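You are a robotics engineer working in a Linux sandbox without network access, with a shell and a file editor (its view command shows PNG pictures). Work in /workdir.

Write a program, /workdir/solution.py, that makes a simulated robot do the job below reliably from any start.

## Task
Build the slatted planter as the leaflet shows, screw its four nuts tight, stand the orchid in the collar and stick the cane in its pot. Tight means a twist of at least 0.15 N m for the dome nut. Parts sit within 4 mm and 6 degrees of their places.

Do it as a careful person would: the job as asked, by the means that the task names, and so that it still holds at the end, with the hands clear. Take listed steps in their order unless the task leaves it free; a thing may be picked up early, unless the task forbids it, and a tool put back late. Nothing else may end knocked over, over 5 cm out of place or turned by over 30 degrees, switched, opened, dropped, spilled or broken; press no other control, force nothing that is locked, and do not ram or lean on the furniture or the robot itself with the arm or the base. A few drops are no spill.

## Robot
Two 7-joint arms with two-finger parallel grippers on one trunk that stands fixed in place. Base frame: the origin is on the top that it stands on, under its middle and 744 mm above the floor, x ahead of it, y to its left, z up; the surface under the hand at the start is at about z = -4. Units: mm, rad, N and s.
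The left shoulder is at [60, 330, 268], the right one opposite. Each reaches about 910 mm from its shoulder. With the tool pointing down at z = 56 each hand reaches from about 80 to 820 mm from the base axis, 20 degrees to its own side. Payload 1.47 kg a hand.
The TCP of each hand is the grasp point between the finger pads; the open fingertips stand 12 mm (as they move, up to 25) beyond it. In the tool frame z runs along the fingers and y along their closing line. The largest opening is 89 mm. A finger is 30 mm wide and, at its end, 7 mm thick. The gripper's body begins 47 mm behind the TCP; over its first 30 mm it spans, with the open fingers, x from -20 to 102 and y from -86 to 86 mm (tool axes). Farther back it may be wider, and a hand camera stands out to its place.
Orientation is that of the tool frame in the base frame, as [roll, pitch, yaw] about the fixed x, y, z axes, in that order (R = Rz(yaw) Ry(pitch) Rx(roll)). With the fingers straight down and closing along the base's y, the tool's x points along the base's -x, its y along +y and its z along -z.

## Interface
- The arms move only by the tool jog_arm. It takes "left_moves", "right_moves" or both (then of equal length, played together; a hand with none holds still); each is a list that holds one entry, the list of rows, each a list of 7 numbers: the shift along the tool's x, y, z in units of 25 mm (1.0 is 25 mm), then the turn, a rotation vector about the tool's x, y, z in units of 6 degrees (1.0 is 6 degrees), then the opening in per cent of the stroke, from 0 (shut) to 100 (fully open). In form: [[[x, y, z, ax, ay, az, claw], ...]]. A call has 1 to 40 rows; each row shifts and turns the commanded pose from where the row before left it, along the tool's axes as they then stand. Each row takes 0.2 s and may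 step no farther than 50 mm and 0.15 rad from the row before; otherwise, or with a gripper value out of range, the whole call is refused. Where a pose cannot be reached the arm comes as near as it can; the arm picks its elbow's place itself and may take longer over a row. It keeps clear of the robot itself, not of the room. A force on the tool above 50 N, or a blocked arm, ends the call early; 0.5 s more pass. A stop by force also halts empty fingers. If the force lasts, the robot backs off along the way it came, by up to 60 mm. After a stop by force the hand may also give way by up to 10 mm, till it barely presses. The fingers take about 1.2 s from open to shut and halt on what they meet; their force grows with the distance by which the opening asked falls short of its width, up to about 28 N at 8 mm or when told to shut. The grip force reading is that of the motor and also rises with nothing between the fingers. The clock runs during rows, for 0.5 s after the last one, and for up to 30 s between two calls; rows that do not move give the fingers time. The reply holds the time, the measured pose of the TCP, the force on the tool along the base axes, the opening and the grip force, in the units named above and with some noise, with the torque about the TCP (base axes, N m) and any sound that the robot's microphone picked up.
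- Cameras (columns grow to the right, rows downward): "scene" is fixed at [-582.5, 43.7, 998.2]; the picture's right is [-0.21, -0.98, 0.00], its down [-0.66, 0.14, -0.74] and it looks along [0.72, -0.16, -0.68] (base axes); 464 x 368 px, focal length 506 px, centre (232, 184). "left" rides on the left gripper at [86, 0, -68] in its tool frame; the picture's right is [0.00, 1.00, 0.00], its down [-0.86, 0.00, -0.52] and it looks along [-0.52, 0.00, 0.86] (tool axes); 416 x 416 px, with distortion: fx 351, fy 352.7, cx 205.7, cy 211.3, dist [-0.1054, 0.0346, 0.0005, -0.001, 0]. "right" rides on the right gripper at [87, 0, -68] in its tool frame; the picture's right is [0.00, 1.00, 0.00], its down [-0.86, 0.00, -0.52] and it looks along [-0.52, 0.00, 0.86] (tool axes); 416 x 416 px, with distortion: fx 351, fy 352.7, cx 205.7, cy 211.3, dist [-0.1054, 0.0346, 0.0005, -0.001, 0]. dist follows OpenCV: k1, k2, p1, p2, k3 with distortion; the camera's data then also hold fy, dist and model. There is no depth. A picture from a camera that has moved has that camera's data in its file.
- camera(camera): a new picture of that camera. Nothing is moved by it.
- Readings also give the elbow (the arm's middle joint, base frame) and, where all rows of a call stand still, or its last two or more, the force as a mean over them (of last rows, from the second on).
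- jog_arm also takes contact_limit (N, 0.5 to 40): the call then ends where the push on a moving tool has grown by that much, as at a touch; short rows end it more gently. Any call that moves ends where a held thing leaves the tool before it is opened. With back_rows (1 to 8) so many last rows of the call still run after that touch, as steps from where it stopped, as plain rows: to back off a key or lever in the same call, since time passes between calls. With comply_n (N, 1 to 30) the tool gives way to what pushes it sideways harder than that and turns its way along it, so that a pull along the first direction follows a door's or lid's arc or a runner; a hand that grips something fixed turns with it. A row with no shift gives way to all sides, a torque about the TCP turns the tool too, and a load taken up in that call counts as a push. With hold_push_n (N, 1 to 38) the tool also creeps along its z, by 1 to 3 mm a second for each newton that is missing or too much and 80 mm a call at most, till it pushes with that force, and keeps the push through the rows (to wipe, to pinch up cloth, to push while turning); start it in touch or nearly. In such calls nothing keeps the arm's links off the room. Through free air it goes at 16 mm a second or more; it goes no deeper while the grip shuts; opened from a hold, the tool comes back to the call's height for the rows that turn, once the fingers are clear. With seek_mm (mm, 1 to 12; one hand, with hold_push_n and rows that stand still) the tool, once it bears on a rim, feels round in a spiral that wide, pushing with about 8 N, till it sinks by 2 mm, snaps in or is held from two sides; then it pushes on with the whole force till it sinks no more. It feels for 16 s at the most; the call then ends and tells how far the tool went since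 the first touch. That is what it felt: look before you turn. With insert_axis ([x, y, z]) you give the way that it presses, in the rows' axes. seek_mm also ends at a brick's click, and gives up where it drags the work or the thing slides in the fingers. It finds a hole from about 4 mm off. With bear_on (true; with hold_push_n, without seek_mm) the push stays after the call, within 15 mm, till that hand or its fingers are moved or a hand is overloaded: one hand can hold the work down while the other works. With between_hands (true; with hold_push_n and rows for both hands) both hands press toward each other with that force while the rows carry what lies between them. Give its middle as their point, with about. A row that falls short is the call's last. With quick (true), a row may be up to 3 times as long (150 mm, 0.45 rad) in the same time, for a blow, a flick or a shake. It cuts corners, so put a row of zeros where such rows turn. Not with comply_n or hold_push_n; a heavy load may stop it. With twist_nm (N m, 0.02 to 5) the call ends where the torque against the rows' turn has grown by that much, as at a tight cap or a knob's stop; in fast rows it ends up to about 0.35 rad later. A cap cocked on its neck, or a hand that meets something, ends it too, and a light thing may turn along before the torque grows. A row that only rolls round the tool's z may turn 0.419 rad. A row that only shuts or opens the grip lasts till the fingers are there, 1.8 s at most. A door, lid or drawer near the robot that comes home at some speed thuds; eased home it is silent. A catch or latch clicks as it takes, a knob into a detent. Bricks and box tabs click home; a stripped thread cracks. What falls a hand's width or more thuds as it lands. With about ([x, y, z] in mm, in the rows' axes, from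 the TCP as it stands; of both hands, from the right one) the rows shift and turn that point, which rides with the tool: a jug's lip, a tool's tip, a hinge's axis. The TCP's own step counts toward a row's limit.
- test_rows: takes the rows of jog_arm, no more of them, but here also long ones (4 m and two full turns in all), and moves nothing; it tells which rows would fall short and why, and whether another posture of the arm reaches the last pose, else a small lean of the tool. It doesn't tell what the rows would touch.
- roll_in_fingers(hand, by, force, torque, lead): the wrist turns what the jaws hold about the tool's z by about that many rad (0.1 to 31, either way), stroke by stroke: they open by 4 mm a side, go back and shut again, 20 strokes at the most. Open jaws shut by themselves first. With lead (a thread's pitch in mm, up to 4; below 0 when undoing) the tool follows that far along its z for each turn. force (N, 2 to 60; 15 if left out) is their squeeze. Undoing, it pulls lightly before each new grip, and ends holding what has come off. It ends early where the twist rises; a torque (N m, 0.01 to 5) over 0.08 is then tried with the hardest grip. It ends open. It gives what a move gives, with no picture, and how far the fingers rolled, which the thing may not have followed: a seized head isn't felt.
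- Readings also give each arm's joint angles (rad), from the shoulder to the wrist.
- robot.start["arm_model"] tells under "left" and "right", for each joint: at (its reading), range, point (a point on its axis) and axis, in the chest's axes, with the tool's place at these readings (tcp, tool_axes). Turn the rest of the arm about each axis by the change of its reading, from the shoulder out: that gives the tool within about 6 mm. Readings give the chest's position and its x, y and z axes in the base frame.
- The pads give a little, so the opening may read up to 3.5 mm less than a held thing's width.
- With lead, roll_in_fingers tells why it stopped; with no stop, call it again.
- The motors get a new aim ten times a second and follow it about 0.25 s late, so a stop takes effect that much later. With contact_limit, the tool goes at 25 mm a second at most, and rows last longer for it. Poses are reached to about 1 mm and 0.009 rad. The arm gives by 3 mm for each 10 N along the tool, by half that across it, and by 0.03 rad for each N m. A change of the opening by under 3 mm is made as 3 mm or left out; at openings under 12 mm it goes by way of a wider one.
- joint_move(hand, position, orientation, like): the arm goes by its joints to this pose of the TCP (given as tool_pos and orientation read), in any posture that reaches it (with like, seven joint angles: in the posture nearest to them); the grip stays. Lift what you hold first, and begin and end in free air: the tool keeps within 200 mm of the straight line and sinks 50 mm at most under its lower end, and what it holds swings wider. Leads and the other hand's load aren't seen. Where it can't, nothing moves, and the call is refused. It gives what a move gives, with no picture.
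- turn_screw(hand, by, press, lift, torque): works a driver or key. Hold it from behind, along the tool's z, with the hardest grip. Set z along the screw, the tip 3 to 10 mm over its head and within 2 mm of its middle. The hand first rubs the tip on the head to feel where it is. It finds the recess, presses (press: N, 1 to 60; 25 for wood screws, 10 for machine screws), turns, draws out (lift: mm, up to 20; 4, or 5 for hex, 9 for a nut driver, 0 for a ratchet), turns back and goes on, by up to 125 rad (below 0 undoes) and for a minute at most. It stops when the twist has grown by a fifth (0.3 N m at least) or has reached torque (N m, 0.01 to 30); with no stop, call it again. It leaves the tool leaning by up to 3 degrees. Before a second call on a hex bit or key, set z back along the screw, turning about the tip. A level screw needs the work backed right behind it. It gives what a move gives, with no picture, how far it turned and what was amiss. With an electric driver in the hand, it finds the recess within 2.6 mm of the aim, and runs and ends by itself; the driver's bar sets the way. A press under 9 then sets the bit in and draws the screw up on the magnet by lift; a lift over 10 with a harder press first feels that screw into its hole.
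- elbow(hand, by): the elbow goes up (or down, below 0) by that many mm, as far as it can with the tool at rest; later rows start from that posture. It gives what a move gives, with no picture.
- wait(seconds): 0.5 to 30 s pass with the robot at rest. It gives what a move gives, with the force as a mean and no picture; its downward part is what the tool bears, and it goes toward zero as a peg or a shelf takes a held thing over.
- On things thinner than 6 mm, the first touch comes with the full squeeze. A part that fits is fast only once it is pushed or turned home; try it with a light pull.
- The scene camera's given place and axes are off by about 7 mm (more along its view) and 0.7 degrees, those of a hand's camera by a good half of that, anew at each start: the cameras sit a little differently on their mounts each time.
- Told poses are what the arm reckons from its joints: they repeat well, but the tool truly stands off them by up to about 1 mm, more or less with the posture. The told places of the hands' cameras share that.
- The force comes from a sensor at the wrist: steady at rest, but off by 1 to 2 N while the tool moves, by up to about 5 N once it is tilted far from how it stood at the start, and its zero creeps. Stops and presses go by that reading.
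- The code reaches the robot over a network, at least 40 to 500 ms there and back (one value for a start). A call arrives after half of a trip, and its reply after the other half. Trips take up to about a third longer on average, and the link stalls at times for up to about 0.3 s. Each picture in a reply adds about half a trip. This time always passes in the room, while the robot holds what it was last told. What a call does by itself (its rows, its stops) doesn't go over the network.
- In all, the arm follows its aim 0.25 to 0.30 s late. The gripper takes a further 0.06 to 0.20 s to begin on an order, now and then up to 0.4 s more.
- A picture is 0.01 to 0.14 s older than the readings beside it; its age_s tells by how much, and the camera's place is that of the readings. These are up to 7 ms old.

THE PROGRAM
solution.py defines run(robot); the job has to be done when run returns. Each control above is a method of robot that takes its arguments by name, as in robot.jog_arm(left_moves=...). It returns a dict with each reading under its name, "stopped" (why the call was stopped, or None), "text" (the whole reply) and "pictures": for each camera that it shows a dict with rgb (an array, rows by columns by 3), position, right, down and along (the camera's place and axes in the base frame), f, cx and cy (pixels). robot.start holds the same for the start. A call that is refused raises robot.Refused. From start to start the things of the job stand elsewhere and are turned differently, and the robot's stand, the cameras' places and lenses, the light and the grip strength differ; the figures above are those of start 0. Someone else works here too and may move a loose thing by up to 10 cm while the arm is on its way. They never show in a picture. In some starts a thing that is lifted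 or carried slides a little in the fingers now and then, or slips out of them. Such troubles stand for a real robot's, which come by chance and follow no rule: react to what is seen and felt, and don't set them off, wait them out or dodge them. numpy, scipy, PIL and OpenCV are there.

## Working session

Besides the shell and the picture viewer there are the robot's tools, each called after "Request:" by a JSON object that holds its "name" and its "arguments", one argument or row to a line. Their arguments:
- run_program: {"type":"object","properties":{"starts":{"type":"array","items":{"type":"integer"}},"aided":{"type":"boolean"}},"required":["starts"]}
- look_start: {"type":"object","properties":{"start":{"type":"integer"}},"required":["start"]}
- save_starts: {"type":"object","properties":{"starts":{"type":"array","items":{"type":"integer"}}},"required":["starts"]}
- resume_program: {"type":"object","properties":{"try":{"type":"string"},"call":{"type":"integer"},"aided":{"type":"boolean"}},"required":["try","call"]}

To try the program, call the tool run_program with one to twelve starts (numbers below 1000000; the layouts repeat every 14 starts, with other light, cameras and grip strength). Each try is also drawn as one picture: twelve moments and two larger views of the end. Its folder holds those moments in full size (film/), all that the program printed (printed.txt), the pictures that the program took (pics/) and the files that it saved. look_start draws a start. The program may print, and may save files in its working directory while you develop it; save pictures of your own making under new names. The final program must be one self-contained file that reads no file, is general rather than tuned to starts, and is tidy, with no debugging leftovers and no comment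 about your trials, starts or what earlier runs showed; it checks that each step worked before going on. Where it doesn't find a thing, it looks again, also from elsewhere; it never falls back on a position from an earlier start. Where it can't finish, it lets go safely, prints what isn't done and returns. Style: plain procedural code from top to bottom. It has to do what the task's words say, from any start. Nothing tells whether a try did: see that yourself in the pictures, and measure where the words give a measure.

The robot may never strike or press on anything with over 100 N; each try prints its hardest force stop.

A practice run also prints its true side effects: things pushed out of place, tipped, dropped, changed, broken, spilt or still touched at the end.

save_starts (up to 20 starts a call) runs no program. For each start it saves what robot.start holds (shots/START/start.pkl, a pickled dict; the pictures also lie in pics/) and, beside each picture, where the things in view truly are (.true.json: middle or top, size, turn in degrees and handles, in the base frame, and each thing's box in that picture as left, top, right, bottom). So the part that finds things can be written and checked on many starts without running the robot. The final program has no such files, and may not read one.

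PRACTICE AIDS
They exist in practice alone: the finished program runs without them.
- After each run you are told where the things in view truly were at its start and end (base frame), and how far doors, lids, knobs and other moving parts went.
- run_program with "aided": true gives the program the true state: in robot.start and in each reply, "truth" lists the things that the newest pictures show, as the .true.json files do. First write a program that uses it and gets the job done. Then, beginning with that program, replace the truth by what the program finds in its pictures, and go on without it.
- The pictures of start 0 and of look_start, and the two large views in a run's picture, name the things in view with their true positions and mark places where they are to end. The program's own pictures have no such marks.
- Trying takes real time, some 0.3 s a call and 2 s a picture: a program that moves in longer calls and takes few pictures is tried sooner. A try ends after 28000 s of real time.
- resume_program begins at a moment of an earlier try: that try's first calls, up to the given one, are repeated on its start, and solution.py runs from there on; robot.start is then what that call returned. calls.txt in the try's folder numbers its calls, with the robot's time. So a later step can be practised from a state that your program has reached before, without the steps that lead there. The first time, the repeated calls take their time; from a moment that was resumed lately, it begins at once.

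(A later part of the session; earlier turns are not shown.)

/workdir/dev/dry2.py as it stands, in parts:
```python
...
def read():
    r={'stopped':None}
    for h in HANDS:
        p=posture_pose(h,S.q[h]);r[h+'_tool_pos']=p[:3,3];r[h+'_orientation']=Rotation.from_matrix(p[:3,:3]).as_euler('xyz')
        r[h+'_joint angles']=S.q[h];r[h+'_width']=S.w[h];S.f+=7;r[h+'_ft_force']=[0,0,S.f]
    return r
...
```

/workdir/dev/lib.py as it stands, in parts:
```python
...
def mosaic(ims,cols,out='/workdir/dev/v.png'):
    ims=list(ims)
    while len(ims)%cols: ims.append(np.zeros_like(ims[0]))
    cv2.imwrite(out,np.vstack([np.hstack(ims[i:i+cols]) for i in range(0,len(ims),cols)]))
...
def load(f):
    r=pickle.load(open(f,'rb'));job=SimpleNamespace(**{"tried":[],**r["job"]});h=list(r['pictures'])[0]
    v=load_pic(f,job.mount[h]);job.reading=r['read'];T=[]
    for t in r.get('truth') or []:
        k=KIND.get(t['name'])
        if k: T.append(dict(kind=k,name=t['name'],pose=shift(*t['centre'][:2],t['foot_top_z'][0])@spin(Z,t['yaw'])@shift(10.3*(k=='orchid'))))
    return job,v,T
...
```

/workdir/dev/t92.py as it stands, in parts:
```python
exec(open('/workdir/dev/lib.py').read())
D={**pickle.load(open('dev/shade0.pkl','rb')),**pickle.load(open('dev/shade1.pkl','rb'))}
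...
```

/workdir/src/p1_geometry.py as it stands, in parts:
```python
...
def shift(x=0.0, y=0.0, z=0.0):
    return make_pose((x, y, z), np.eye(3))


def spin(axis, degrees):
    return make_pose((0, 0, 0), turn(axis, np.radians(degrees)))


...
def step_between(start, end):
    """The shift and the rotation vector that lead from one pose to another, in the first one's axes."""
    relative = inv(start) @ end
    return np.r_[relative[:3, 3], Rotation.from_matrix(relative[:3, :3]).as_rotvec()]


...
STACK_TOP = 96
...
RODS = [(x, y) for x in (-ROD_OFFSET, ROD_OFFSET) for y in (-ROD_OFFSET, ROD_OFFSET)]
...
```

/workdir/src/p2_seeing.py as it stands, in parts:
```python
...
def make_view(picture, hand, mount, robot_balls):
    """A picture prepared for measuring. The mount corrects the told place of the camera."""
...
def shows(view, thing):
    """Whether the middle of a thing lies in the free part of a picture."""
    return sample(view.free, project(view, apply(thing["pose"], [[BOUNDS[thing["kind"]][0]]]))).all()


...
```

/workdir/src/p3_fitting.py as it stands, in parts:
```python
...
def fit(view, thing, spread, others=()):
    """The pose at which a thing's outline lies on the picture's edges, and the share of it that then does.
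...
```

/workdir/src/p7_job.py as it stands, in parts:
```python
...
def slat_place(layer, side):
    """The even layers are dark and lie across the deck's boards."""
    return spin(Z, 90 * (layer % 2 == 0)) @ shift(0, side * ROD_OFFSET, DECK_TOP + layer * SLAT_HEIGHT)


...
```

Request:
{"name": "run_program", "arguments": {
  "starts": [91,92,93,94,95,96,97,98,99,100,103,146]
}}

```text
start 91: the program ran to its end; ended at 1743 s after 705 calls; force stops 0; side effects: none; picture: runs/031_start91/film.png
truly, at the start (base frame, mm): planter frame middle [332.0, -203.0, 46.0], turned 0.0 degrees; dark slat middle [205.0, -6.0, 0.0], turned -27.0 degrees; dark slat middle [291.0, 50.0, 0.0], turned -2.0 degrees; pale slat middle [192.0, -142.0, 0.0], turned 83.0 degrees; pale slat middle [243.0, -302.0, 0.0], turned -6.0 degrees; dark slat middle [314.0, 325.0, 0.0], turned 174.0 degrees; dark slat middle [426.0, -86.0, 0.0], turned -23.0 degrees; pale slat middle [222.0, -340.0, 0.0], turned -5.0 degrees; dark slat middle [519.0, 168.0, 0.0], turned -34.0 degrees; dark slat middle [204.0, 285.0, 0.0], turned 159.0 degrees; potted orchid middle [446.0, -465.0, 96.0], turned 55.0 degrees; dome nut middle [276.0, 129.0, 2.0], turned 44.0 degrees; dome nut middle [464.0, 258.0, 2.0], turned -163.0 degrees; dome nut middle [611.0, 85.0, 2.0], turned 83.0 degrees; dome nut middle [457.0, 68.0, 2.0], turned 161.0 degrees; leaflet middle [620.0, -175.0, 126.0], turned -100.0 degrees
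truly, at the end (base frame, mm): planter frame middle [335.0, -204.0, 46.0], turned -1.0 degrees; dark slat middle [391.0, -206.0, 54.0], turned -91.0 degrees; dark slat middle [279.0, -203.0, 26.0], turned -91.0 degrees; pale slat middle [336.0, -148.0, 40.0], turned 179.0 degrees; pale slat middle [334.0, -260.0, 40.0], turned -1.0 degrees; dark slat middle [279.0, -203.0, 54.0], turned 89.0 degrees; dark slat middle [391.0, -205.0, 82.0], turned -91.0 degrees; pale slat middle [337.0, -149.0, 68.0], turned -1.0 degrees; pale slat middle [334.0, -260.0, 68.0], turned -2.0 degrees; dark slat middle [391.0, -206.0, 26.0], turned 89.0 degrees; dark slat middle [279.0, -203.0, 82.0], turned -91.0 degrees; potted orchid middle [325.0, -204.0, 122.0], turned -1.0 degrees; orchid cane middle [336.0, -203.0, 148.0], turned -53.0 degrees; dome nut middle [390.0, -261.0, 98.0], turned 61.0 degrees; dome nut middle [280.0, -147.0, 98.0], turned 102.0 degrees; dome nut middle [392.0, -149.0, 98.0], turned -76.0 degrees
The planter is finished.

start 92: the program ran to its end; ended at 1419 s after 633 calls; force stops 0; side effects: none; picture: runs/031_start92/film.png
truly, at the start (base frame, mm): planter frame middle [467.0, -45.0, 48.0], turned 158.0 degrees; dark slat middle [190.0, 140.0, 3.0], turned -35.0 degrees; dark slat middle [372.0, 144.0, 3.0], turned -103.0 degrees; pale slat middle [247.0, -138.0, 3.0], turned -178.0 degrees; pale slat middle [475.0, -253.0, 3.0], turned 36.0 degrees; dark slat middle [236.0, -22.0, 3.0], turned -76.0 degrees; dark slat middle [256.0, 383.0, 3.0], turned 112.0 degrees; pale slat middle [343.0, -514.0, 3.0], turned 13.0 degrees; pale slat middle [207.0, -320.0, 3.0], turned -55.0 degrees; dark slat middle [557.0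, 282.0, 3.0], turned 95.0 degrees; dark slat middle [449.0, 368.0, 3.0], turned -178.0 degrees; potted orchid middle [526.0, -403.0, 99.0], turned -166.0 degrees; orchid cane middle [324.0, -397.0, 65.0], turned -84.0 degrees; dome nut middle [309.0, 38.0, 5.0], turned 85.0 degrees; dome nut middle [325.0, -51.0, 5.0], turned 53.0 degrees; dome nut middle [337.0, 422.0, 5.0], turned -101.0 degrees
truly, at the end (base frame, mm): planter frame middle [472.0, -44.0, 48.0], turned 159.0 degrees; dark slat middle [419.0, -23.0, 57.0], turned -111.0 degrees; dark slat middle [420.0, -24.0, 29.0], turned -111.0 degrees; pale slat middle [492.0, 8.0, 70.0], turned 159.0 degrees; pale slat middle [492.0, 8.0, 43.0], turned -21.0 degrees; dark slat middle [524.0, -63.0, 29.0], turned -111.0 degrees; dark slat middle [524.0, -64.0, 84.0], turned 69.0 degrees; pale slat middle [451.0, -96.0, 43.0], turned -21.0 degrees; pale slat middle [452.0, -96.0, 70.0], turned -21.0 degrees; dark slat middle [420.0, -24.0, 84.0], turned 69.0 degrees; dark slat middle [524.0, -64.0, 57.0], turned 69.0 degrees; potted orchid middle [463.0, -41.0, 125.0], turned -20.0 degrees; orchid cane middle [474.0, -45.0, 151.0], turned -75.0 degrees; dome nut middle [504.0, -116.0, 100.0], turned 86.0 degrees; dome nut middle [439.0, 29.0, 100.0], turned -5.0 degrees; dome nut middle [399.0, -76.0, 100.0], turned 116.0 degrees
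The planter is finished.

start 93: the program ran to its end; ended at 1357 s after 649 calls; force stops 0; side effects: none; picture: runs/031_start93/film.png
truly, at the start (base frame, mm): planter frame middle [415.0, -94.0, 49.0], turned 177.0 degrees; dark slat middle [192.0, -51.0, 3.0], turned 128.0 degrees; dark slat middle [293.0, 99.0, 3.0], turned 4.0 degrees; pale slat middle [205.0, -183.0, 3.0], turned 11.0 degrees; pale slat middle [571.0, -332.0, 3.0], turned -27.0 degrees; dark slat middle [282.0, 51.0, 3.0], turned -180.0 degrees; dark slat middle [375.0, 188.0, 3.0], turned 14.0 degrees; pale slat middle [285.0, -353.0, 3.0], turned 24.0 degrees; pale slat middle [299.0, -252.0, 3.0], turned -167.0 degrees; dark slat middle [199.0, 165.0, 3.0], turned 22.0 degrees; dark slat middle [240.0, 271.0, 3.0], turned -25.0 degrees; potted orchid middle [504.0, -479.0, 99.0], turned -126.0 degrees; orchid cane middle [259.0, -454.0, 65.0], turned -93.0 degrees; dome nut middle [397.0, 63.0, 5.0], turned 86.0 degrees; dome nut middle [124.0, 256.0, 5.0], turned 0.0 degrees; dome nut middle [486.0, 95.0, 5.0], turned 148.0 degrees
truly, at the end (base frame, mm): planter frame middle [417.0, -95.0, 49.0], turned 176.0 degrees; dark slat middle [473.0, -100.0, 29.0], turned 86.0 degrees; dark slat middle [362.0, -92.0, 57.0], turned -94.0 degrees; pale slat middle [422.0, -40.0, 71.0], turned -4.0 degrees; pale slat middle [414.0, -152.0, 71.0], turned 176.0 degrees; dark slat middle [474.0, -100.0, 57.0], turned 86.0 degrees; dark slat middle [361.0, -90.0, 29.0], turned 86.0 degrees; pale slat middle [414.0, -151.0, 43.0], turned 176.0 degrees; pale slat middle [422.0, -40.0, 43.0], turned 176.0 degrees; dark slat middle [362.0, -91.0, 85.0], turned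 -94.0 degrees; dark slat middle [474.0, -100.0, 85.0], turned 86.0 degrees; potted orchid middle [409.0, -94.0, 125.0], turned -4.0 degrees; orchid cane middle [416.0, -95.0, 151.0], turned -68.0 degrees; dome nut middle [477.0, -43.0, 101.0], turned 101.0 degrees; dome nut middle [357.0, -147.0, 101.0], turned -22.0 degrees; dome nut middle [366.0, -35.0, 101.0], turned 148.0 degrees
The planter is finished.

start 94: the program ran to its end; ended at 1504 s after 715 calls; force stops 0; side effects: none; picture: runs/031_start94/film.png
truly, at the start (base frame, mm): planter frame middle [328.0, -191.0, 48.0], turned 176.0 degrees; dark slat middle [346.0, -52.0, 2.0], turned -5.0 degrees; dark slat middle [485.0, -183.0, 2.0], turned 90.0 degrees; pale slat middle [310.0, -301.0, 2.0], turned -3.0 degrees; pale slat middle [350.0, -369.0, 2.0], turned 177.0 degrees; dark slat middle [383.0, 85.0, 2.0], turned -13.0 degrees; dark slat middle [479.0, 244.0, 2.0], turned -83.0 degrees; pale slat middle [313.0, -625.0, 2.0], turned 3.0 degrees; pale slat middle [180.0, -371.0, 2.0], turned 64.0 degrees; dark slat middle [213.0, 99.0, 2.0], turned -133.0 degrees; dark slat middle [279.0, 265.0, 2.0], turned -171.0 degrees; potted orchid middle [471.0, -550.0, 98.0], turned -88.0 degrees; orchid cane middle [336.0, -519.0, 64.0], turned -98.0 degrees; dome nut middle [452.0, -297.0, 4.0], turned -87.0 degrees; dome nut middle [485.0, -73.0, 4.0], turned 164.0 degrees; dome nut middle [589.0, 61.0, 4.0], turned -122.0 degrees
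truly, at the end (base frame, mm): planter frame middle [330.0, -192.0, 48.0], turned 175.0 degrees; dark slat middle [274.0, -187.0, 56.0], turned -95.0 degrees; dark slat middle [386.0, -197.0, 56.0], turned 85.0 degrees; pale slat middle [334.0, -136.0, 42.0], turned -5.0 degrees; pale slat middle [335.0, -136.0, 70.0], turned 175.0 degrees; dark slat middle [274.0, -187.0, 28.0], turned -95.0 degrees; dark slat middle [385.0, -196.0, 28.0], turned -95.0 degrees; pale slat middle [325.0, -247.0, 42.0], turned -5.0 degrees; pale slat middle [325.0, -247.0, 70.0], turned -5.0 degrees; dark slat middle [274.0, -187.0, 84.0], turned 85.0 degrees; dark slat middle [386.0, -196.0, 84.0], turned 85.0 degrees; potted orchid middle [321.0, -191.0, 124.0], turned -2.0 degrees; orchid cane middle [331.0, -189.0, 150.0], turned -81.0 degrees; dome nut middle [381.0, -252.0, 100.0], turned -6.0 degrees; dome nut middle [390.0, -141.0, 100.0], turned -125.0 degrees; dome nut middle [269.0, -243.0, 100.0], turned -80.0 degrees
Trouble with a nut: stopped in row 6 (right hand): the held thing left the tool; the commanded pose is now the measured one
The planter is finished.

start 95: the program ran to its end; ended at 1581 s after 745 calls; force stops 0; side effects: none; picture: runs/031_start95/film.png
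truly, at the start (base frame, mm): planter frame middle [378.0, -192.0, 50.0], turned -98.0 degrees; dark slat middle [229.0, -169.0, 5.0], turned 91.0 degrees; dark slat middle [328.0, 15.0, 5.0], turned 2.0 degrees; pale slat middle [317.0, -320.0, 5.0], turned 6.0 degrees; pale slat middle [344.0, -615.0, 5.0], turned 23.0 degrees; dark slat middle [363.0, -62.0, 5.0], turned -23.0 degrees; dark slat middle [315.0, 87.0, 5.0], turned -7.0 degrees; pale slat middle [313.0, -389.0, 5.0], turned -1.0 degrees; pale slat middle [184.0, -428.0, 5.0], turned -2.0 degrees; dark slat middle [310.0, 134.0, 5.0], turned 0.0 degrees; dark slat middle [148.0, 96.0, 5.0], turned -140.0 degrees; potted orchid middle [571.0, -575.0, 101.0], turned 167.0 degrees; orchid cane middle [414.0, -521.0, 67.0], turned -100.0 degrees; dome nut middle [486.0, 43.0, 7.0], turned -162.0 degrees; dome nut middle [491.0, -283.0, 7.0], turned 140.0 degrees; dome nut middle [511.0, -18.0, 7.0], turned -177.0 degrees
truly, at the end (base frame, mm): planter frame middle [380.0, -191.0, 50.0], turned -99.0 degrees; dark slat middle [371.0, -247.0, 31.0], turned 171.0 degrees; dark slat middle [389.0, -136.0, 31.0], turned 171.0 degrees; pale slat middle [435.0, -200.0, 73.0], turned -99.0 degrees; pale slat middle [435.0, -200.0, 45.0], turned 81.0 degrees; dark slat middle [371.0, -247.0, 87.0], turned -9.0 degrees; dark slat middle [371.0, -246.0, 59.0], turned 170.0 degrees; pale slat middle [325.0, -182.0, 45.0], turned 81.0 degrees; pale slat middle [325.0, -182.0, 73.0], turned 81.0 degrees; dark slat middle [389.0, -136.0, 87.0], turned -9.0 degrees; dark slat middle [389.0, -136.0, 59.0], turned 171.0 degrees; potted orchid middle [379.0, -200.0, 127.0], turned 80.0 degrees; orchid cane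 middle [380.0, -190.0, 153.0], turned -20.0 degrees; dome nut middle [426.0, -255.0, 103.0], turned 123.0 degrees; dome nut middle [333.0, -127.0, 103.0], turned 153.0 degrees; dome nut middle [315.0, -237.0, 103.0], turned 79.0 degrees
Trouble with a nut: stopped in row 5 (right hand): the held thing left the tool; the commanded pose is now the measured one
Trouble with a nut: stopped in row 6 (right hand): the held thing left the tool; the commanded pose is now the measured one
The planter is finished.

start 96: the program ran to its end; ended at 1414 s after 655 calls; force stops 0; side effects: none; picture: runs/031_start96/film.png
truly, at the start (base frame, mm): planter frame middle [291.0, -83.0, 43.0], turned 158.0 degrees; dark slat middle [251.0, 49.0, -2.0], turned 2.0 degrees; dark slat middle [262.0, 97.0, -2.0], turned 6.0 degrees; pale slat middle [389.0, -207.0, -2.0], turned 7.0 degrees; pale slat middle [342.0, -520.0, -2.0], turned -147.0 degrees; dark slat middle [293.0, 155.0, -2.0], turned -174.0 degrees; dark slat middle [260.0, 201.0, -2.0], turned 3.0 degrees; pale slat middle [204.0, -245.0, -2.0], turned -17.0 degrees; pale slat middle [217.0, -364.0, -2.0], turned 7.0 degrees; dark slat middle [344.0, 274.0, -2.0], turned -170.0 degrees; dark slat middle [369.0, 409.0, -2.0], turned 40.0 degrees; potted orchid middle [500.0, -372.0, 94.0], turned 164.0 degrees; orchid cane middle [286.0, -430.0, 60.0], turned -75.0 degrees; dome nut middle [362.0, -260.0, 0.0], turned 143.0 degrees; dome nut middle [387.0, 66.0, 0.0], turned -179.0 degrees; dome nut middle [487.0, 311.0, 0.0], turned -21.0 degrees
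truly, at the end (base frame, mm): planter frame middle [292.0, -81.0, 43.0], turned 159.0 degrees; dark slat middle [344.0, -101.0, 79.0], turned 69.0 degrees; dark slat middle [240.0, -60.0, 79.0], turned -111.0 degrees; pale slat middle [312.0, -29.0, 37.0], turned 159.0 degrees; pale slat middle [272.0, -133.0, 37.0], turned 159.0 degrees; dark slat middle [345.0, -101.0, 51.0], turned -111.0 degrees; dark slat middle [240.0, -60.0, 51.0], turned 69.0 degrees; pale slat middle [312.0, -29.0, 65.0], turned -21.0 degrees; pale slat middle [272.0, -133.0, 65.0], turned -21.0 degrees; dark slat middle [240.0, -60.0, 23.0], turned -112.0 degrees; dark slat middle [344.0, -102.0, 23.0], turned -111.0 degrees; potted orchid middle [284.0, -77.0, 120.0], turned -22.0 degrees; orchid cane middle [293.0, -80.0, 146.0], turned -37.0 degrees; dome nut middle [219.0, -113.0, 95.0], turned 114.0 degrees; dome nut middle [323.0, -154.0, 95.0], turned 170.0 degrees; dome nut middle [364.0, -49.0, 95.0], turned -139.0 degrees
The planter is finished.

start 97: the program ran to its end; ended at 1564 s after 765 calls; force stops 0; side effects: none; picture: runs/031_start97/film.png
truly, at the start (base frame, mm): planter frame middle [351.0, 247.0, 43.0], turned -92.0 degrees; dark slat middle [329.0, 369.0, -3.0], turned -6.0 degrees; dark slat middle [327.0, 421.0, -3.0], turned -4.0 degrees; pale slat middle [438.0, 45.0, -3.0], turned 22.0 degrees; pale slat middle [172.0, 229.0, -3.0], turned -81.0 degrees; dark slat middle [423.0, 657.0, -3.0], turned -65.0 degrees; dark slat middle [369.0, 526.0, -3.0], turned 4.0 degrees; pale slat middle [136.0, 67.0, -3.0], turned 13.0 degrees; pale slat middle [334.0, -39.0, -3.0], turned -3.0 degrees; dark slat middle [353.0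, 481.0, -3.0], turned -4.0 degrees; dark slat middle [248.0, 620.0, -3.0], turned -100.0 degrees; potted orchid middle [553.0, -62.0, 93.0], turned 11.0 degrees; orchid cane middle [387.0, -127.0, 59.0], turned -84.0 degrees; dome nut middle [470.0, 220.0, -1.0], turned -91.0 degrees; dome nut middle [529.0, 523.0, -1.0], turned 35.0 degrees; dome nut middle [483.0, 280.0, -1.0], turned -128.0 degrees
truly, at the end (base frame, mm): planter frame middle [350.0, 252.0, 43.0], turned -93.0 degrees; dark slat middle [354.0, 308.0, 51.0], turned -3.0 degrees; dark slat middle [348.0, 196.0, 51.0], turned 177.0 degrees; pale slat middle [406.0, 249.0, 37.0], turned -93.0 degrees; pale slat middle [295.0, 255.0, 65.0], turned -93.0 degrees; dark slat middle [354.0, 308.0, 23.0], turned 177.0 degrees; dark slat middle [354.0, 308.0, 79.0], turned 177.0 degrees; pale slat middle [407.0, 249.0, 65.0], turned -92.0 degrees; pale slat middle [295.0, 255.0, 37.0], turned 87.0 degrees; dark slat middle [347.0, 196.0, 79.0], turned -3.0 degrees; dark slat middle [348.0, 196.0, 23.0], turned 178.0 degrees; potted orchid middle [352.0, 261.0, 119.0], turned -92.0 degrees; orchid cane middle [354.0, 251.0, 145.0], turned -86.0 degrees; dome nut middle [403.0, 193.0, 95.0], turned -100.0 degrees; dome nut middle [292.0, 199.0, 95.0], turned -33.0 degrees; dome nut middle [297.0, 311.0, 95.0], turned 12.0 degrees
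Trouble with a slat of layer 1: stopped (left hand): the held thing left the tool; the commanded pose is now the measured one
Trouble with a slat of layer 4: stopped in row 6 (right hand): the held thing left the tool; the commanded pose is now the measured one
The planter is finished.

start 98: the program ran to its end; ended at 1532 s after 719 calls; force stops 0; side effects: none; picture: runs/031_start98/film.png
truly, at the start (base frame, mm): planter frame middle [486.0, -164.0, 47.0], turned -51.0 degrees; dark slat middle [375.0, -366.0, 1.0], turned -36.0 degrees; dark slat middle [383.0, -76.0, 1.0], turned 54.0 degrees; pale slat middle [526.0, -286.0, 1.0], turned 45.0 degrees; pale slat middle [575.0, -302.0, 1.0], turned 49.0 degrees; dark slat middle [410.0, 71.0, 1.0], turned -43.0 degrees; dark slat middle [206.0, 164.0, 1.0], turned -126.0 degrees; pale slat middle [553.0, -468.0, 1.0], turned 48.0 degrees; pale slat middle [617.0, -526.0, 1.0], turned 36.0 degrees; dark slat middle [264.0, -76.0, 1.0], turned 30.0 degrees; dark slat middle [101.0, -62.0, 1.0], turned 38.0 degrees; potted orchid middle [793.0, -323.0, 97.0], turned -6.0 degrees; orchid cane middle [755.0, -454.0, 63.0], turned -53.0 degrees; dome nut middle [204.0, -236.0, 3.0], turned 156.0 degrees; dome nut middle [126.0, 172.0, 3.0], turned -82.0 degrees; dome nut middle [349.0, 70.0, 3.0], turned -63.0 degrees
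truly, at the end (base frame, mm): planter frame middle [489.0, -157.0, 47.0], turned -54.0 degrees; dark slat middle [521.0, -203.0, 27.0], turned 35.0 degrees; dark slat middle [456.0, -112.0, 27.0], turned 35.0 degrees; pale slat middle [443.0, -190.0, 69.0], turned 126.0 degrees; pale slat middle [534.0, -124.0, 69.0], turned -55.0 degrees; dark slat middle [522.0, -203.0, 55.0], turned -144.0 degrees; dark slat middle [456.0, -111.0, 83.0], turned -144.0 degrees; pale slat middle [443.0, -190.0, 41.0], turned -55.0 degrees; pale slat middle [535.0, -125.0, 41.0], turned -54.0 degrees; dark slat middle [456.0, -111.0, 55.0], turned 36.0 degrees; dark slat middle [521.0, -203.0, 83.0], turned -144.0 degrees; potted orchid middle [484.0, -150.0, 123.0], turned -55.0 degrees; orchid cane middle [490.0, -159.0, 149.0], turned 14.0 degrees; dome nut middle [411.0, -144.0, 99.0], turned 93.0 degrees; dome nut middle [502.0, -79.0, 99.0], turned -49.0 degrees; dome nut middle [567.0, -170.0, 99.0], turned -84.0 degrees
The planter is finished.

start 99: the program ran to its end; ended at 1490 s after 695 calls; force stops 0; side effects: none; picture: runs/031_start99/film.png
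truly, at the start (base frame, mm): planter frame middle [314.0, -157.0, 44.0], turned -119.0 degrees; dark slat middle [97.0, -132.0, -1.0], turned -144.0 degrees; dark slat middle [129.0, -2.0, -1.0], turned -45.0 degrees; pale slat middle [231.0, -279.0, -1.0], turned -4.0 degrees; pale slat middle [313.0, -338.0, -1.0], turned 164.0 degrees; dark slat middle [302.0, 144.0, -1.0], turned -41.0 degrees; dark slat middle [445.0, 304.0, -1.0], turned -74.0 degrees; pale slat middle [380.0, -582.0, -1.0], turned 9.0 degrees; pale slat middle [219.0, -430.0, -1.0], turned -6.0 degrees; dark slat middle [534.0, 129.0, -1.0], turned -131.0 degrees; dark slat middle [277.0, 233.0, -1.0], turned 170.0 degrees; potted orchid middle [387.0, -462.0, 95.0], turned 167.0 degrees; orchid cane middle [163.0, -530.0, 61.0], turned -65.0 degrees; dome nut middle [354.0, -20.0, 1.0], turned 7.0 degrees; dome nut middle [191.0, 329.0, 1.0], turned -88.0 degrees; dome nut middle [161.0, 217.0, 1.0], turned 11.0 degrees
truly, at the end (base frame, mm): planter frame middle [319.0, -159.0, 44.0], turned -120.0 degrees; dark slat middle [347.0, -111.0, 80.0], turned -30.0 degrees; dark slat middle [292.0, -208.0, 80.0], turned -29.0 degrees; pale slat middle [368.0, -186.0, 66.0], turned -120.0 degrees; pale slat middle [271.0, -132.0, 38.0], turned 60.0 degrees; dark slat middle [347.0, -111.0, 52.0], turned -30.0 degrees; dark slat middle [292.0, -208.0, 24.0], turned -30.0 degrees; pale slat middle [368.0, -187.0, 38.0], turned 60.0 degrees; pale slat middle [271.0, -131.0, 66.0], turned -120.0 degrees; dark slat middle [347.0, -110.0, 24.0], turned 150.0 degrees; dark slat middle [292.0, -208.0, 52.0], turned 150.0 degrees; potted orchid middle [314.0, -167.0, 121.0], turned 61.0 degrees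; orchid cane middle [318.0, -158.0, 147.0], turned 54.0 degrees; dome nut middle [243.0, -180.0, 96.0], turned -60.0 degrees; dome nut middle [298.0, -82.0, 96.0], turned -104.0 degrees; dome nut middle [395.0, -138.0, 96.0], turned -86.0 degrees
The planter is finished.

start 100: the program ran to its end; ended at 1436 s after 676 calls; force stops 0; side effects: none; picture: runs/031_start100/film.png
truly, at the start (base frame, mm): planter frame middle [242.0, -114.0, 53.0], turned 106.0 degrees; dark slat middle [248.0, 11.0, 7.0], turned -174.0 degrees; dark slat middle [328.0, 54.0, 7.0], turned 1.0 degrees; pale slat middle [314.0, -291.0, 7.0], turned 32.0 degrees; pale slat middle [428.0, -63.0, 7.0], turned 104.0 degrees; dark slat middle [323.0, 113.0, 7.0], turned -178.0 degrees; dark slat middle [326.0, 165.0, 7.0], turned 0.0 degrees; pale slat middle [338.0, -386.0, 7.0], turned -178.0 degrees; pale slat middle [561.0, -436.0, 7.0], turned -10.0 degrees; dark slat middle [253.0, 221.0, 7.0], turned 18.0 degrees; dark slat middle [528.0, 168.0, 7.0], turned 176.0 degrees; potted orchid middle [467.0, -325.0, 103.0], turned -90.0 degrees; orchid cane middle [345.0, -537.0, 69.0], turned -111.0 degrees; dome nut middle [366.0, 11.0, 9.0], turned -110.0 degrees; dome nut middle [547.0, 121.0, 9.0], turned 101.0 degrees; dome nut middle [370.0, -132.0, 9.0], turned -40.0 degrees
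truly, at the end (base frame, mm): planter frame middle [242.0, -117.0, 53.0], turned 105.0 degrees; dark slat middle [257.0, -171.0, 89.0], turned -165.0 degrees; dark slat middle [228.0, -63.0, 89.0], turned 15.0 degrees; pale slat middle [187.0, -131.0, 47.0], turned 105.0 degrees; pale slat middle [296.0, -102.0, 47.0], turned 105.0 degrees; dark slat middle [227.0, -63.0, 61.0], turned -165.0 degrees; dark slat middle [257.0, -170.0, 33.0], turned 15.0 degrees; pale slat middle [188.0, -132.0, 75.0], turned 105.0 degrees; pale slat middle [297.0, -102.0, 75.0], turned 105.0 degrees; dark slat middle [257.0, -171.0, 61.0], turned 15.0 degrees; dark slat middle [228.0, -63.0, 33.0], turned -165.0 degrees; potted orchid middle [245.0, -126.0, 129.0], turned 105.0 degrees; orchid cane middle [243.0, -116.0, 155.0], turned 25.0 degrees; dome nut middle [202.0, -185.0, 105.0], turned -154.0 degrees; dome nut middle [310.0, -156.0, 105.0], turned 53.0 degrees; dome nut middle [281.0, -48.0, 105.0], turned 153.0 degrees
Trouble with a slat of layer 5: stopped in row 6 (right hand): the held thing left the tool; the commanded pose is now the measured one
The planter is finished.

start 103: the program ran to its end; ended at 1533 s after 726 calls; force stops 0; side effects: none; picture: runs/031_start103/film.png
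truly, at the start (base frame, mm): planter frame middle [427.0, -111.0, 50.0], turned 91.0 degrees; dark slat middle [406.0, 241.0, 4.0], turned -91.0 degrees; dark slat middle [563.0, -101.0, 4.0], turned -84.0 degrees; pale slat middle [298.0, -317.0, 4.0], turned 136.0 degrees; pale slat middle [674.0, -448.0, 4.0], turned -8.0 degrees; dark slat middle [261.0, 346.0, 4.0], turned -162.0 degrees; dark slat middle [527.0, 261.0, 4.0], turned -106.0 degrees; pale slat middle [168.0, -459.0, 4.0], turned -112.0 degrees; pale slat middle [395.0, -402.0, 4.0], turned 0.0 degrees; dark slat middle [342.0, 75.0, 4.0], turned 116.0 degrees; dark slat middle [175.0, 195.0, 4.0], turned -114.0 degrees; potted orchid middle [468.0, -286.0, 100.0], turned 102.0 degrees; orchid cane middle [432.0, -537.0, 66.0], turned -57.0 degrees; dome nut middle [259.0, -208.0, 6.0], turned 37.0 degrees; dome nut middle [231.0, -160.0, 6.0], turned -42.0 degrees; dome nut middle [462.0, 131.0, 6.0], turned -14.0 degrees
truly, at the end (base frame, mm): planter frame middle [430.0, -110.0, 50.0], turned 90.0 degrees; dark slat middle [431.0, -54.0, 30.0], turned -180.0 degrees; dark slat middle [431.0, -166.0, 86.0], turned 180.0 degrees; pale slat middle [487.0, -111.0, 72.0], turned -90.0 degrees; pale slat middle [487.0, -110.0, 44.0], turned 90.0 degrees; dark slat middle [431.0, -55.0, 86.0], turned -180.0 degrees; dark slat middle [431.0, -55.0, 58.0], turned -180.0 degrees; pale slat middle [375.0, -111.0, 72.0], turned 90.0 degrees; pale slat middle [375.0, -110.0, 44.0], turned 90.0 degrees; dark slat middle [431.0, -167.0, 30.0], turned -1.0 degrees; dark slat middle [430.0, -167.0, 58.0], turned -180.0 degrees; potted orchid middle [431.0, -119.0, 126.0], turned 91.0 degrees; orchid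 cane middle [431.0, -109.0, 152.0], turned 103.0 degrees; dome nut middle [374.0, -54.0, 102.0], turned 91.0 degrees; dome nut middle [486.0, -54.0, 102.0], turned 15.0 degrees; dome nut middle [374.0, -166.0, 102.0], turned -76.0 degrees
Trouble with a slat of layer 5: stopped in row 6 (right hand): the held thing left the tool; the commanded pose is now the measured one
Trouble with a nut: stopped in row 6 (right hand): the held thing left the tool; the commanded pose is now the measured one
The planter is finished.

start 146: the program ran to its end; ended at 2028 s after 894 calls; force stops 0; side effects: none; picture: runs/031_start146/film.png
truly, at the start (base frame, mm): planter frame middle [259.0, -313.0, 49.0], turned -94.0 degrees; dark slat middle [577.0, -39.0, 4.0], turned -144.0 degrees; dark slat middle [136.0, -98.0, 4.0], turned -64.0 degrees; pale slat middle [383.0, -394.0, 4.0], turned -110.0 degrees; pale slat middle [264.0, -479.0, 4.0], turned -8.0 degrees; dark slat middle [462.0, 82.0, 4.0], turned 167.0 degrees; dark slat middle [208.0, 25.0, 4.0], turned -55.0 degrees; pale slat middle [-3.0, -608.0, 4.0], turned -84.0 degrees; pale slat middle [59.0, -480.0, 4.0], turned 19.0 degrees; dark slat middle [273.0, -189.0, 4.0], turned -22.0 degrees; potted orchid middle [307.0, -631.0, 100.0], turned -5.0 degrees; orchid cane middle [183.0, -640.0, 66.0], turned -103.0 degrees; dome nut middle [116.0, -191.0, 6.0], turned 94.0 degrees; dome nut middle [427.0, -207.0, 6.0], turned 20.0 degrees; dome nut middle [384.0, -58.0, 6.0], turned -42.0 degrees; dome nut middle [447.0, -100.0, 6.0], turned 18.0 degrees
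truly, at the end (base frame, mm): planter frame middle [283.0, -216.0, 49.0], turned -96.0 degrees; dark slat middle [289.0, -161.0, 30.0], turned 174.0 degrees; dark slat middle [289.0, -161.0, 86.0], turned -6.0 degrees; pale slat middle [228.0, -211.0, 44.0], turned -96.0 degrees; pale slat middle [339.0, -222.0, 44.0], turned 84.0 degrees; dark slat middle [277.0, -272.0, 30.0], turned 174.0 degrees; dark slat middle [278.0, -273.0, 58.0], turned 174.0 degrees; pale slat middle [339.0, -223.0, 72.0], turned -96.0 degrees; pale slat middle [228.0, -211.0, 72.0], turned -96.0 degrees; dark slat middle [278.0, -272.0, 86.0], turned 174.0 degrees; dark slat middle [290.0, -161.0, 58.0], turned -6.0 degrees; potted orchid middle [283.0, -225.0, 126.0], turned 84.0 degrees; orchid cane middle [284.0, -215.0, 152.0], turned 40.0 degrees; dome nut middle [233.0, -155.0, 102.0], turned 144.0 degrees; dome nut middle [221.0, -266.0, 102.0], turned -45.0 degrees; dome nut middle [345.0, -167.0, 102.0], turned 10.0 degrees
Trouble with a nut: the frame cannot be held
The planter is finished.
```

```bash
cd /workdir; ls runs/031_start146 runs/031_start146/film | head -40; ls runs/031_start146/pics | tail -4; cat runs/031_start146/printed.txt; tail -3 runs/031_start146/calls.txt | cut -c1-300; sed -n 150,318p src/p7_job.py
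```

```text
runs/031_start146:
calls.txt
film
film.png
pics
printed.txt
solution.py

runs/031_start146/film:
00_0s.png
01_45s.png
02_129s.png
03_216s.png
04_337s.png
05_464s.png
06_726s.png
07_999s.png
08_1229s.png
09_1438s.png
10_1769s.png
11_2028s.png
947_right.json
947_right.png
954_right.json
954_right.png
Trouble with a nut: the frame cannot be held
The planter is finished.
884 2023.4 s jog_arm
885 2023.8 s camera
886 2028.0 s joint_move
            cost += 2.5 * ramp(room, 14, 2) + ramp(room, 2, -30) + 0.5 * (spot[X] != -x)
            options.append((cost + 0.5 * pose[:2, Z] @ (0, -MIRROR[hand]), pose, back))
    options.sort(key=lambda option: option[0])
    near = [thing for thing in around if thing["kind"] != "wall"]
    for cost, pose, back in options[:6]:
        if plan_route(hand, back, SWUNG_OUT, hand_balls(0), near, 20):
            return cost, pose, back
    return np.inf, None, None


def hold_frame(job, hand, rod):
    """Presses the frame down with shut fingers, so that it does not turn with the nut."""
    cost, pose, back = best_press(job, hand, rod, joints(job, OTHER[hand]))
    set_fingers(job, hand, 0)
    if cost == np.inf or not travel(job, hand, back):
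        raise RuntimeError("the frame cannot be held")
    must_glide(job, hand, pose, 10)
    free = upward_force(job, hand)
    glide(job, hand, shift(z=-12) @ pose, 1.2, contact_limit=3)
    jog(job, hand, np.zeros(6), 10, hold_push_n=12, bear_on=True, insert_axis=(-pose[Z, :3]).tolist())
    if upward_force(job, hand) - free < 6:
        raise RuntimeError("the fingers do not bear on the frame")


def withdraw(job, hand):
    """Lifts empty fingers off what they may press on, and draws them back."""
    glide(job, hand, shift(z=15 if opening(job, hand) < 5 else 6) @ job.aim[hand], 4)
    job.aim[hand] = tool_pose(job, hand)
    must_glide(job, hand, job.aim[hand] @ shift(z=-BACK_OFF), 12)


def wrist(job, hand):
    return MIRROR[hand] * np.degrees(joints(job, hand)[6])


def wrist_limit(job, hand, way):
    """The angle to which the wrist can turn ahead (way 1) or back (way -1)."""
    steps = way * np.arange(15, 330, 15)
    many = joints(job, hand) + np.outer(MIRROR[hand] * np.radians(np.r_[0, steps]), np.eye(7)[6])
    room = arm_gap(hand, many, hand_balls(36), [*screens(job, job.frame), other_arm(job, hand)])
    free = (way * (wrist(job, hand) + steps) < 155) & (room[1:] > min(2, room[0] - 1))
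    return wrist(job, hand) + way * 15 * np.cumprod(free).sum()


def twist(job, hand, degrees, pace, advance=0.0, **options):
    """Turns the tool about its axis by so many degrees a row, while it advances. Tells whether a torque stopped it."""
    step = np.r_[0, 0, advance, 0, 0, np.radians(degrees)]
    return "torque" in (jog(job, hand, step, int(abs(degrees) / pace) + 1, **options) or "")


def tighten(job, hand, degrees, unloaded):
    """Twists the held nut in small steps, by so many degrees at most. Tells whether it withstands a firm twist."""
    while degrees >= 3 and holds_on(job):
        twist(job, hand, 3, 1.6)
        degrees -= 3
        if job.reading[hand + "_moment"][Z] - unloaded > TIGHT:
            return True
    return False


def screw_down(job, seat):
    """Turns the held nut down its rod, stroke by stroke, and tightens it from a fresh grip."""
    hand, turned, height = job.hold.hand, 0, height_over(job, seat)
    first, last = (wrist_limit(job, hand, way) for way in (-1, 1))
    while turned < 12 * 360 and last - first > 40 and holds_on(job):
        ahead = last - wrist(job, hand)
        advance = min(PITCH * ahead / 360, height + 0.5)
        turned, height = turned + max(ahead, 50), height - advance
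        snug = twist(job, hand, ahead, 20, advance, twist_nm=0.1)
        set_fingers(job, hand, job.hold.way.open)
        lag = height_over(job, seat) - height
        twist(job, hand, max(first - wrist(job, hand), -60 if snug else -360), 23, lag / 2)
        unloaded = job.reading[hand + "_moment"][Z]
        if set_fingers(job, hand, 0) < 15:
            break
        if snug and tighten(job, hand, min(last - wrist(job, hand), 60), unloaded):
            return
    raise RuntimeError("the nut does not get tight")


def plan_turning(job, hand, rod, places):
    """The cost of turning a nut with one hand while the other holds the frame, and the nut's best place for it."""
    way, options, tried = PINCHES["nut"][0], [(np.inf, places[0])], []
    stances = [stance(hand, target @ way.grasp, way.open, 0, obstacles(job)) for target in on_frame(job, places)]
    for (cost, _, posture), place in sorted(zip(stances, places), key=lambda option: option[0][0]):
        if cost < np.inf and all(abs(posture - other)[:6].max() > 0.3 for other in tried):
            tried.append(posture)
            options.append((cost + best_press(job, OTHER[hand], rod, posture)[0], place))
    return min(options, key=lambda option: option[0])


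def come_over(job, hold, place):
    """Takes an empty hand over a part that is already in its place. Returns the tool's pose for gripping it."""
    target, hold.in_place = job.frame["pose"] @ place, True
    cost, _, over = best_place(job, hold, [target], 50, {})
    job.tried.append((hold.hand, target @ hold.grasp))
    park(job, OTHER[hold.hand])
    set_fingers(job, hold.hand, 60)
    if cost == np.inf or not travel(job, hold.hand, over):
        raise RuntimeError(f"the {hold.thing['kind']} is out of reach")
    relocate(job, hold.hand, job.frame)
    seat = job.frame["pose"] @ place @ hold.grasp
    if not alike(job.aim[hold.hand], shift(z=50) @ seat):
        raise RuntimeError("the frame was not seen where it stood")
    return seat


def grip_nut(job, hand, place):
    """Takes hold of a nut that already sits on its rod. Returns the tool's pose with the nut screwed down."""
    hold = make_hold({"kind": "nut"}, hand, PINCHES["nut"][0])
    seat, job.built[-1] = come_over(job, hold, place), ("nut", place)
    if not close_on(job, hold, shift(z=LOOSE_NUT / 2) @ seat):
        confirm(job, hand, LOOSE_NUT / 2)
        raise RuntimeError("the fingers did not close on the nut")
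    return seat


def draw_frame(job):
    """Draws the frame by a top slat a little way toward the middle, where both arms have room to work on it."""
    pose, slats = job.frame["pose"], fitted(job, "slat")
    walls = np.vstack([moved(shift(z=-drop) @ place, LOAD_BALLS["slat"]) for place in slats for drop in (0, DECK_TOP)])
    steps = [shift(*apply(spin(Z, degrees), (35, 0, 0))) for degrees in range(0, 360, 15)]
    room = gap(np.array([moved(step @ pose, walls) for step in steps]), screens(job, job.frame))
    step = steps[np.argmin([apart(step @ pose, MIDDLE) for step in steps] + 200 * ramp(room, 40, 0) ** 3)]
    holds = ways_to_take(job, [{"kind": "slat", "pose": each} for each in on_frame(job, slats[-2:])])
    if not holds or not close_on(job, holds[0], come_over(job, holds[0], inv(pose) @ holds[0].thing["pose"])):
        raise RuntimeError("the frame cannot be gripped")
    job.frame["pose"] = step @ job.frame["pose"]
    must_glide(job, job.hold.hand, step @ job.aim[job.hold.hand], 3, contact_limit=12)
    relocate(job, let_go(job), job.frame)


def plan_hands(job, rod, places):
    """Each hand's cost and best place for turning a nut, after making room for the arms if they lack it."""
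    costs, best = {}, {}
    for bearable in (3, 6, np.inf, np.inf):
        seat = job.frame["pose"] @ places[0] @ PINCHES["nut"][0].grasp
        for hand in HANDS:
            costs[hand], best[hand] = plan_turning(job, hand, rod, places)
            costs[hand] += 1.5 * sum(each == hand and norm((failed - seat)[:3, 3]) < 10 for each, failed in job.tried)
        if min(costs.values()) < bearable:
            return costs, best
        draw_frame(job)
    raise RuntimeError("the arms have no room to turn the nut")


def fit_nut(job, rod):
    """Sets a nut on a rod and screws it tight, while the other hand holds the frame."""
    places = [shift(*rod, STACK_TOP) @ spin(Z, degrees) for degrees in range(0, 360, 30)]
    costs, best = plan_hands(job, rod, places)
    if not any(apart(place, places[0]) < 1 for place in fitted(job, "nut")):
        mouth = ROD_TIP - STACK_TOP
        fetch(job, "nut", places, mouth + WAY_IN["nut"][0], hand_costs=costs)
        seat = put_in(job, [best[job.hold.hand] @ PINCHES["nut"][0].grasp @ inv(job.hold.way.grasp)], mouth)
        if not holds_on(job):
            confirm(job, let_go(job), LOOSE_NUT)
    if not job.hold:
        hand = min(HANDS, key=costs.get)
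        seat = grip_nut(job, hand, best[hand])
    job.tried.append((job.hold.hand, seat))
    hold_frame(job, OTHER[job.hold.hand], rod)
    screw_down(job, seat)
    withdraw(job, OTHER[let_go(job)])


def stand_orchid(job):
    """Stands the pot in the collar."""
    places = [shift(z=DECK_TOP) @ spin(Z, degrees) for degrees in (0, 180)]
    fetch(job, "orchid", places, 115)
```

View /workdir/runs/031_start146/film.png

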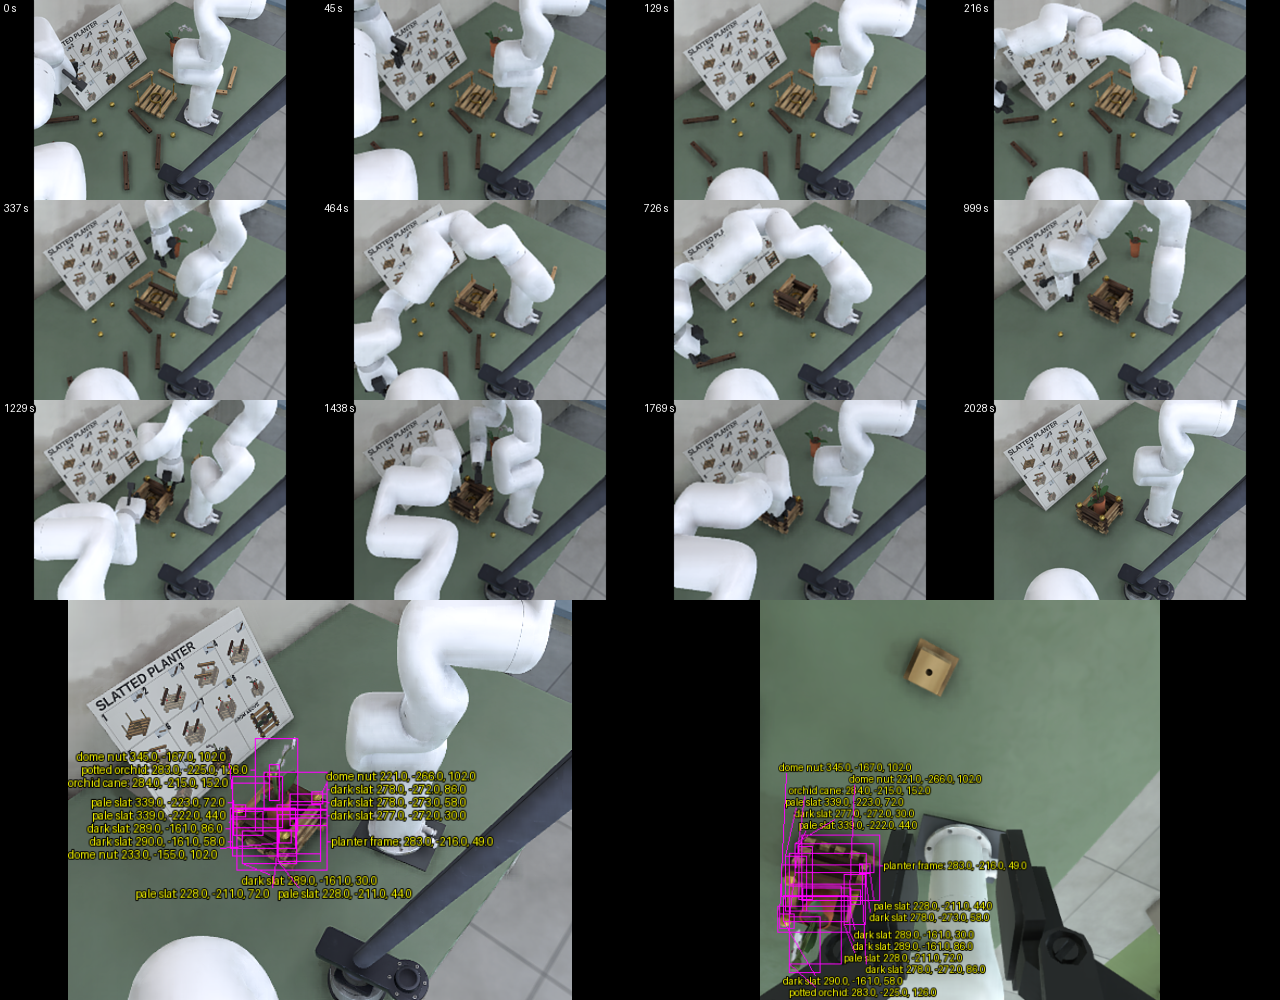

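```bash
cd /workdir; cat runs/031_start146/pics/954_right.json | tr -d ' \n' | cut -c1-600; echo; grep -n -E "^(LOOSE_NUT|TIGHT|STACK_TOP|RODS|PITCH)|LOOSE_NUT.*=|TIGHT.*=" src/*.py | head; cat > dev/t93.py <<'E'
exec(open('/workdir/dev/lib.py').read())
import json
batch=sys.argv[1];END=eval(sys.argv[2]);ims=[]
for s,(x,y,z,yaw) in END.items():
    fs=sorted(glob.glob(f'runs/{batch}_start{s}/pics/*t.json'),key=lambda f:int(f.split('/')[-1].split('_')[0]))[-14:]
    slats=[("slat",slat_place(l,k)) for l in range(5) for k in(-1,1)]
    res=[[] for _ in RODS];best=(-1,None)
    for f in fs:
        p=json.load(open(f));p['rgb']=cv2.imread(f[:-4]+'png')[...,::-1].copy()
        v=make_view(p,'left',np.zeros(6),np.empty((0,4)))
        fr=dict(kind='frame',pose=shift(x,y,z-52.5)@spin(Z,yaw),parts=slats)
        if not shows(v,fr): continue
        for sp in((6,6,6,.7,.7,1.5),(2,2,2,.5,.5,.5)): fr['pose'],sh=fit(v,fr,sp)
        if sh<.45: continue
        n=0
        for i,r in enumerate(RODS):
            seat=fr['pose']@shift(*r,STACK_TOP)
            po,s2=max((fit(v,dict(kind='nut',pose=seat@shift(z=h)),(.7,.7,2,.5,.5,15),[fr]) for h in(0,5)),key=lambda a:a[1])
            if s2>.7: res[i].append(step_between(seat,po)[2]);n+=1
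        if n>=best[0]: best=n,v,fr
    print(s,' | '.join('%.1f (%d)'%(np.median(r),len(r)) if r else 'unseen' for r in res))
    im=np.ascontiguousarray(best[1].lens['rgb'][::-1,::-1,::-1]);cv2.putText(im,str(s),(5,25),0,.8,(0,255,255),2);ims.append(cv2.resize(im,(360,360)))
mosaic(ims,4)
E
python3 dev/t93.py 031 "{91:(335,-204,46,-1),92:(472,-44,48,159),93:(417,-95,49,176),94:(330,-192,48,175),95:(380,-191,50,-99),96:(292,-81,43,159),97:(350,252,43,-93),98:(489,-157,47,-54),99:(319,-159,44,-120),100:(242,-117,53,105),103:(430,-110,50,90),146:(283,-216,49,-96)}"
```

```text
{"position":[293.7,-120.1,379.0],"right":[0.9937,-0.1119,0.008],"down":[-0.0996,-0.8478,0.5209],"along":[-0.0515,-0.5185,-0.8535],"f":351.0,"cx":205.7,"cy":211.3,"fy":352.7,"dist":[-0.1054,0.0346,0.0005,-0.001,0],"model":"radial","age_s":0.024}

src/p1_geometry.py:112:STACK_TOP = 96
src/p1_geometry.py:116:RODS = [(x, y) for x in (-ROD_OFFSET, ROD_OFFSET) for y in (-ROD_OFFSET, ROD_OFFSET)]
src/p7_job.py:7:LOOSE_NUT = 4.5  # how high over its seat a nut rests before it is turned
src/p7_job.py:8:PITCH = 1.0
src/p7_job.py:9:TIGHT = 0.22
91 0.4 (6) | 0.5 (6) | 3.1 (5) | 3.5 (6)
92 -0.8 (5) | 0.3 (3) | 0.3 (7) | -3.7 (5)
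93 4.0 (6) | 1.0 (6) | 0.6 (6) | 0.5 (6)
94 0.8 (7) | 3.9 (8) | 0.6 (7) | 0.8 (8)
95 1.2 (5) | 1.8 (4) | -0.4 (5) | -0.6 (5)
96 0.1 (5) | 1.1 (4) | 0.8 (7) | 0.5 (5)
97 0.4 (5) | 0.3 (5) | 2.8 (4) | 0.5 (4)
98 0.2 (4) | -0.1 (5) | 1.2 (3) | 1.2 (4)
99 1.8 (11) | -1.1 (11) | -0.3 (11) | -0.2 (11)
100 0.1 (5) | 0.0 (6) | 1.9 (4) | 1.3 (4)
103 0.0 (7) | 0.1 (7) | 0.6 (6) | 1.1 (6)
146 1.6 (9) | -0.8 (8) | 0.1 (8) | -0.0 (8)
```

```bash
cd /workdir; cmp solution.py solution_031.py && cmp solution.py runs/031_start91/solution.py && echo same; for d in runs/031_start*; do echo -n "${d#*start}:$(tail -1 $d/calls.txt | cut -d' ' -f1) "; done; cat > solution.py <<'E'
import numpy as np
def run(robot):
    things = {}
    for camera in ("scene", "left", "right"):
        for t in robot.camera(camera=camera)["truth"]:
            things[t["name"], *np.round(t["centre"])] = t
    frame = [t for t in things.values() if t["name"] == "planter frame"][0]
    a = np.radians(frame["yaw"])
    R = np.array([[np.cos(a), np.sin(a), 0], [-np.sin(a), np.cos(a), 0], [0, 0, 1]])
    for t in things.values():
        if "nut" in t["name"] or "orchid" in t["name"]:
            print("PROBE", t["name"], np.round(R @ (np.array(t["centre"]) - frame["centre"]), 1), "tilt", t["tilt"])
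E
```

```text
same
100:674 103:725 146:886 91:701 92:633 93:647 94:712 95:742 96:655 97:765 98:717 99:690 
```

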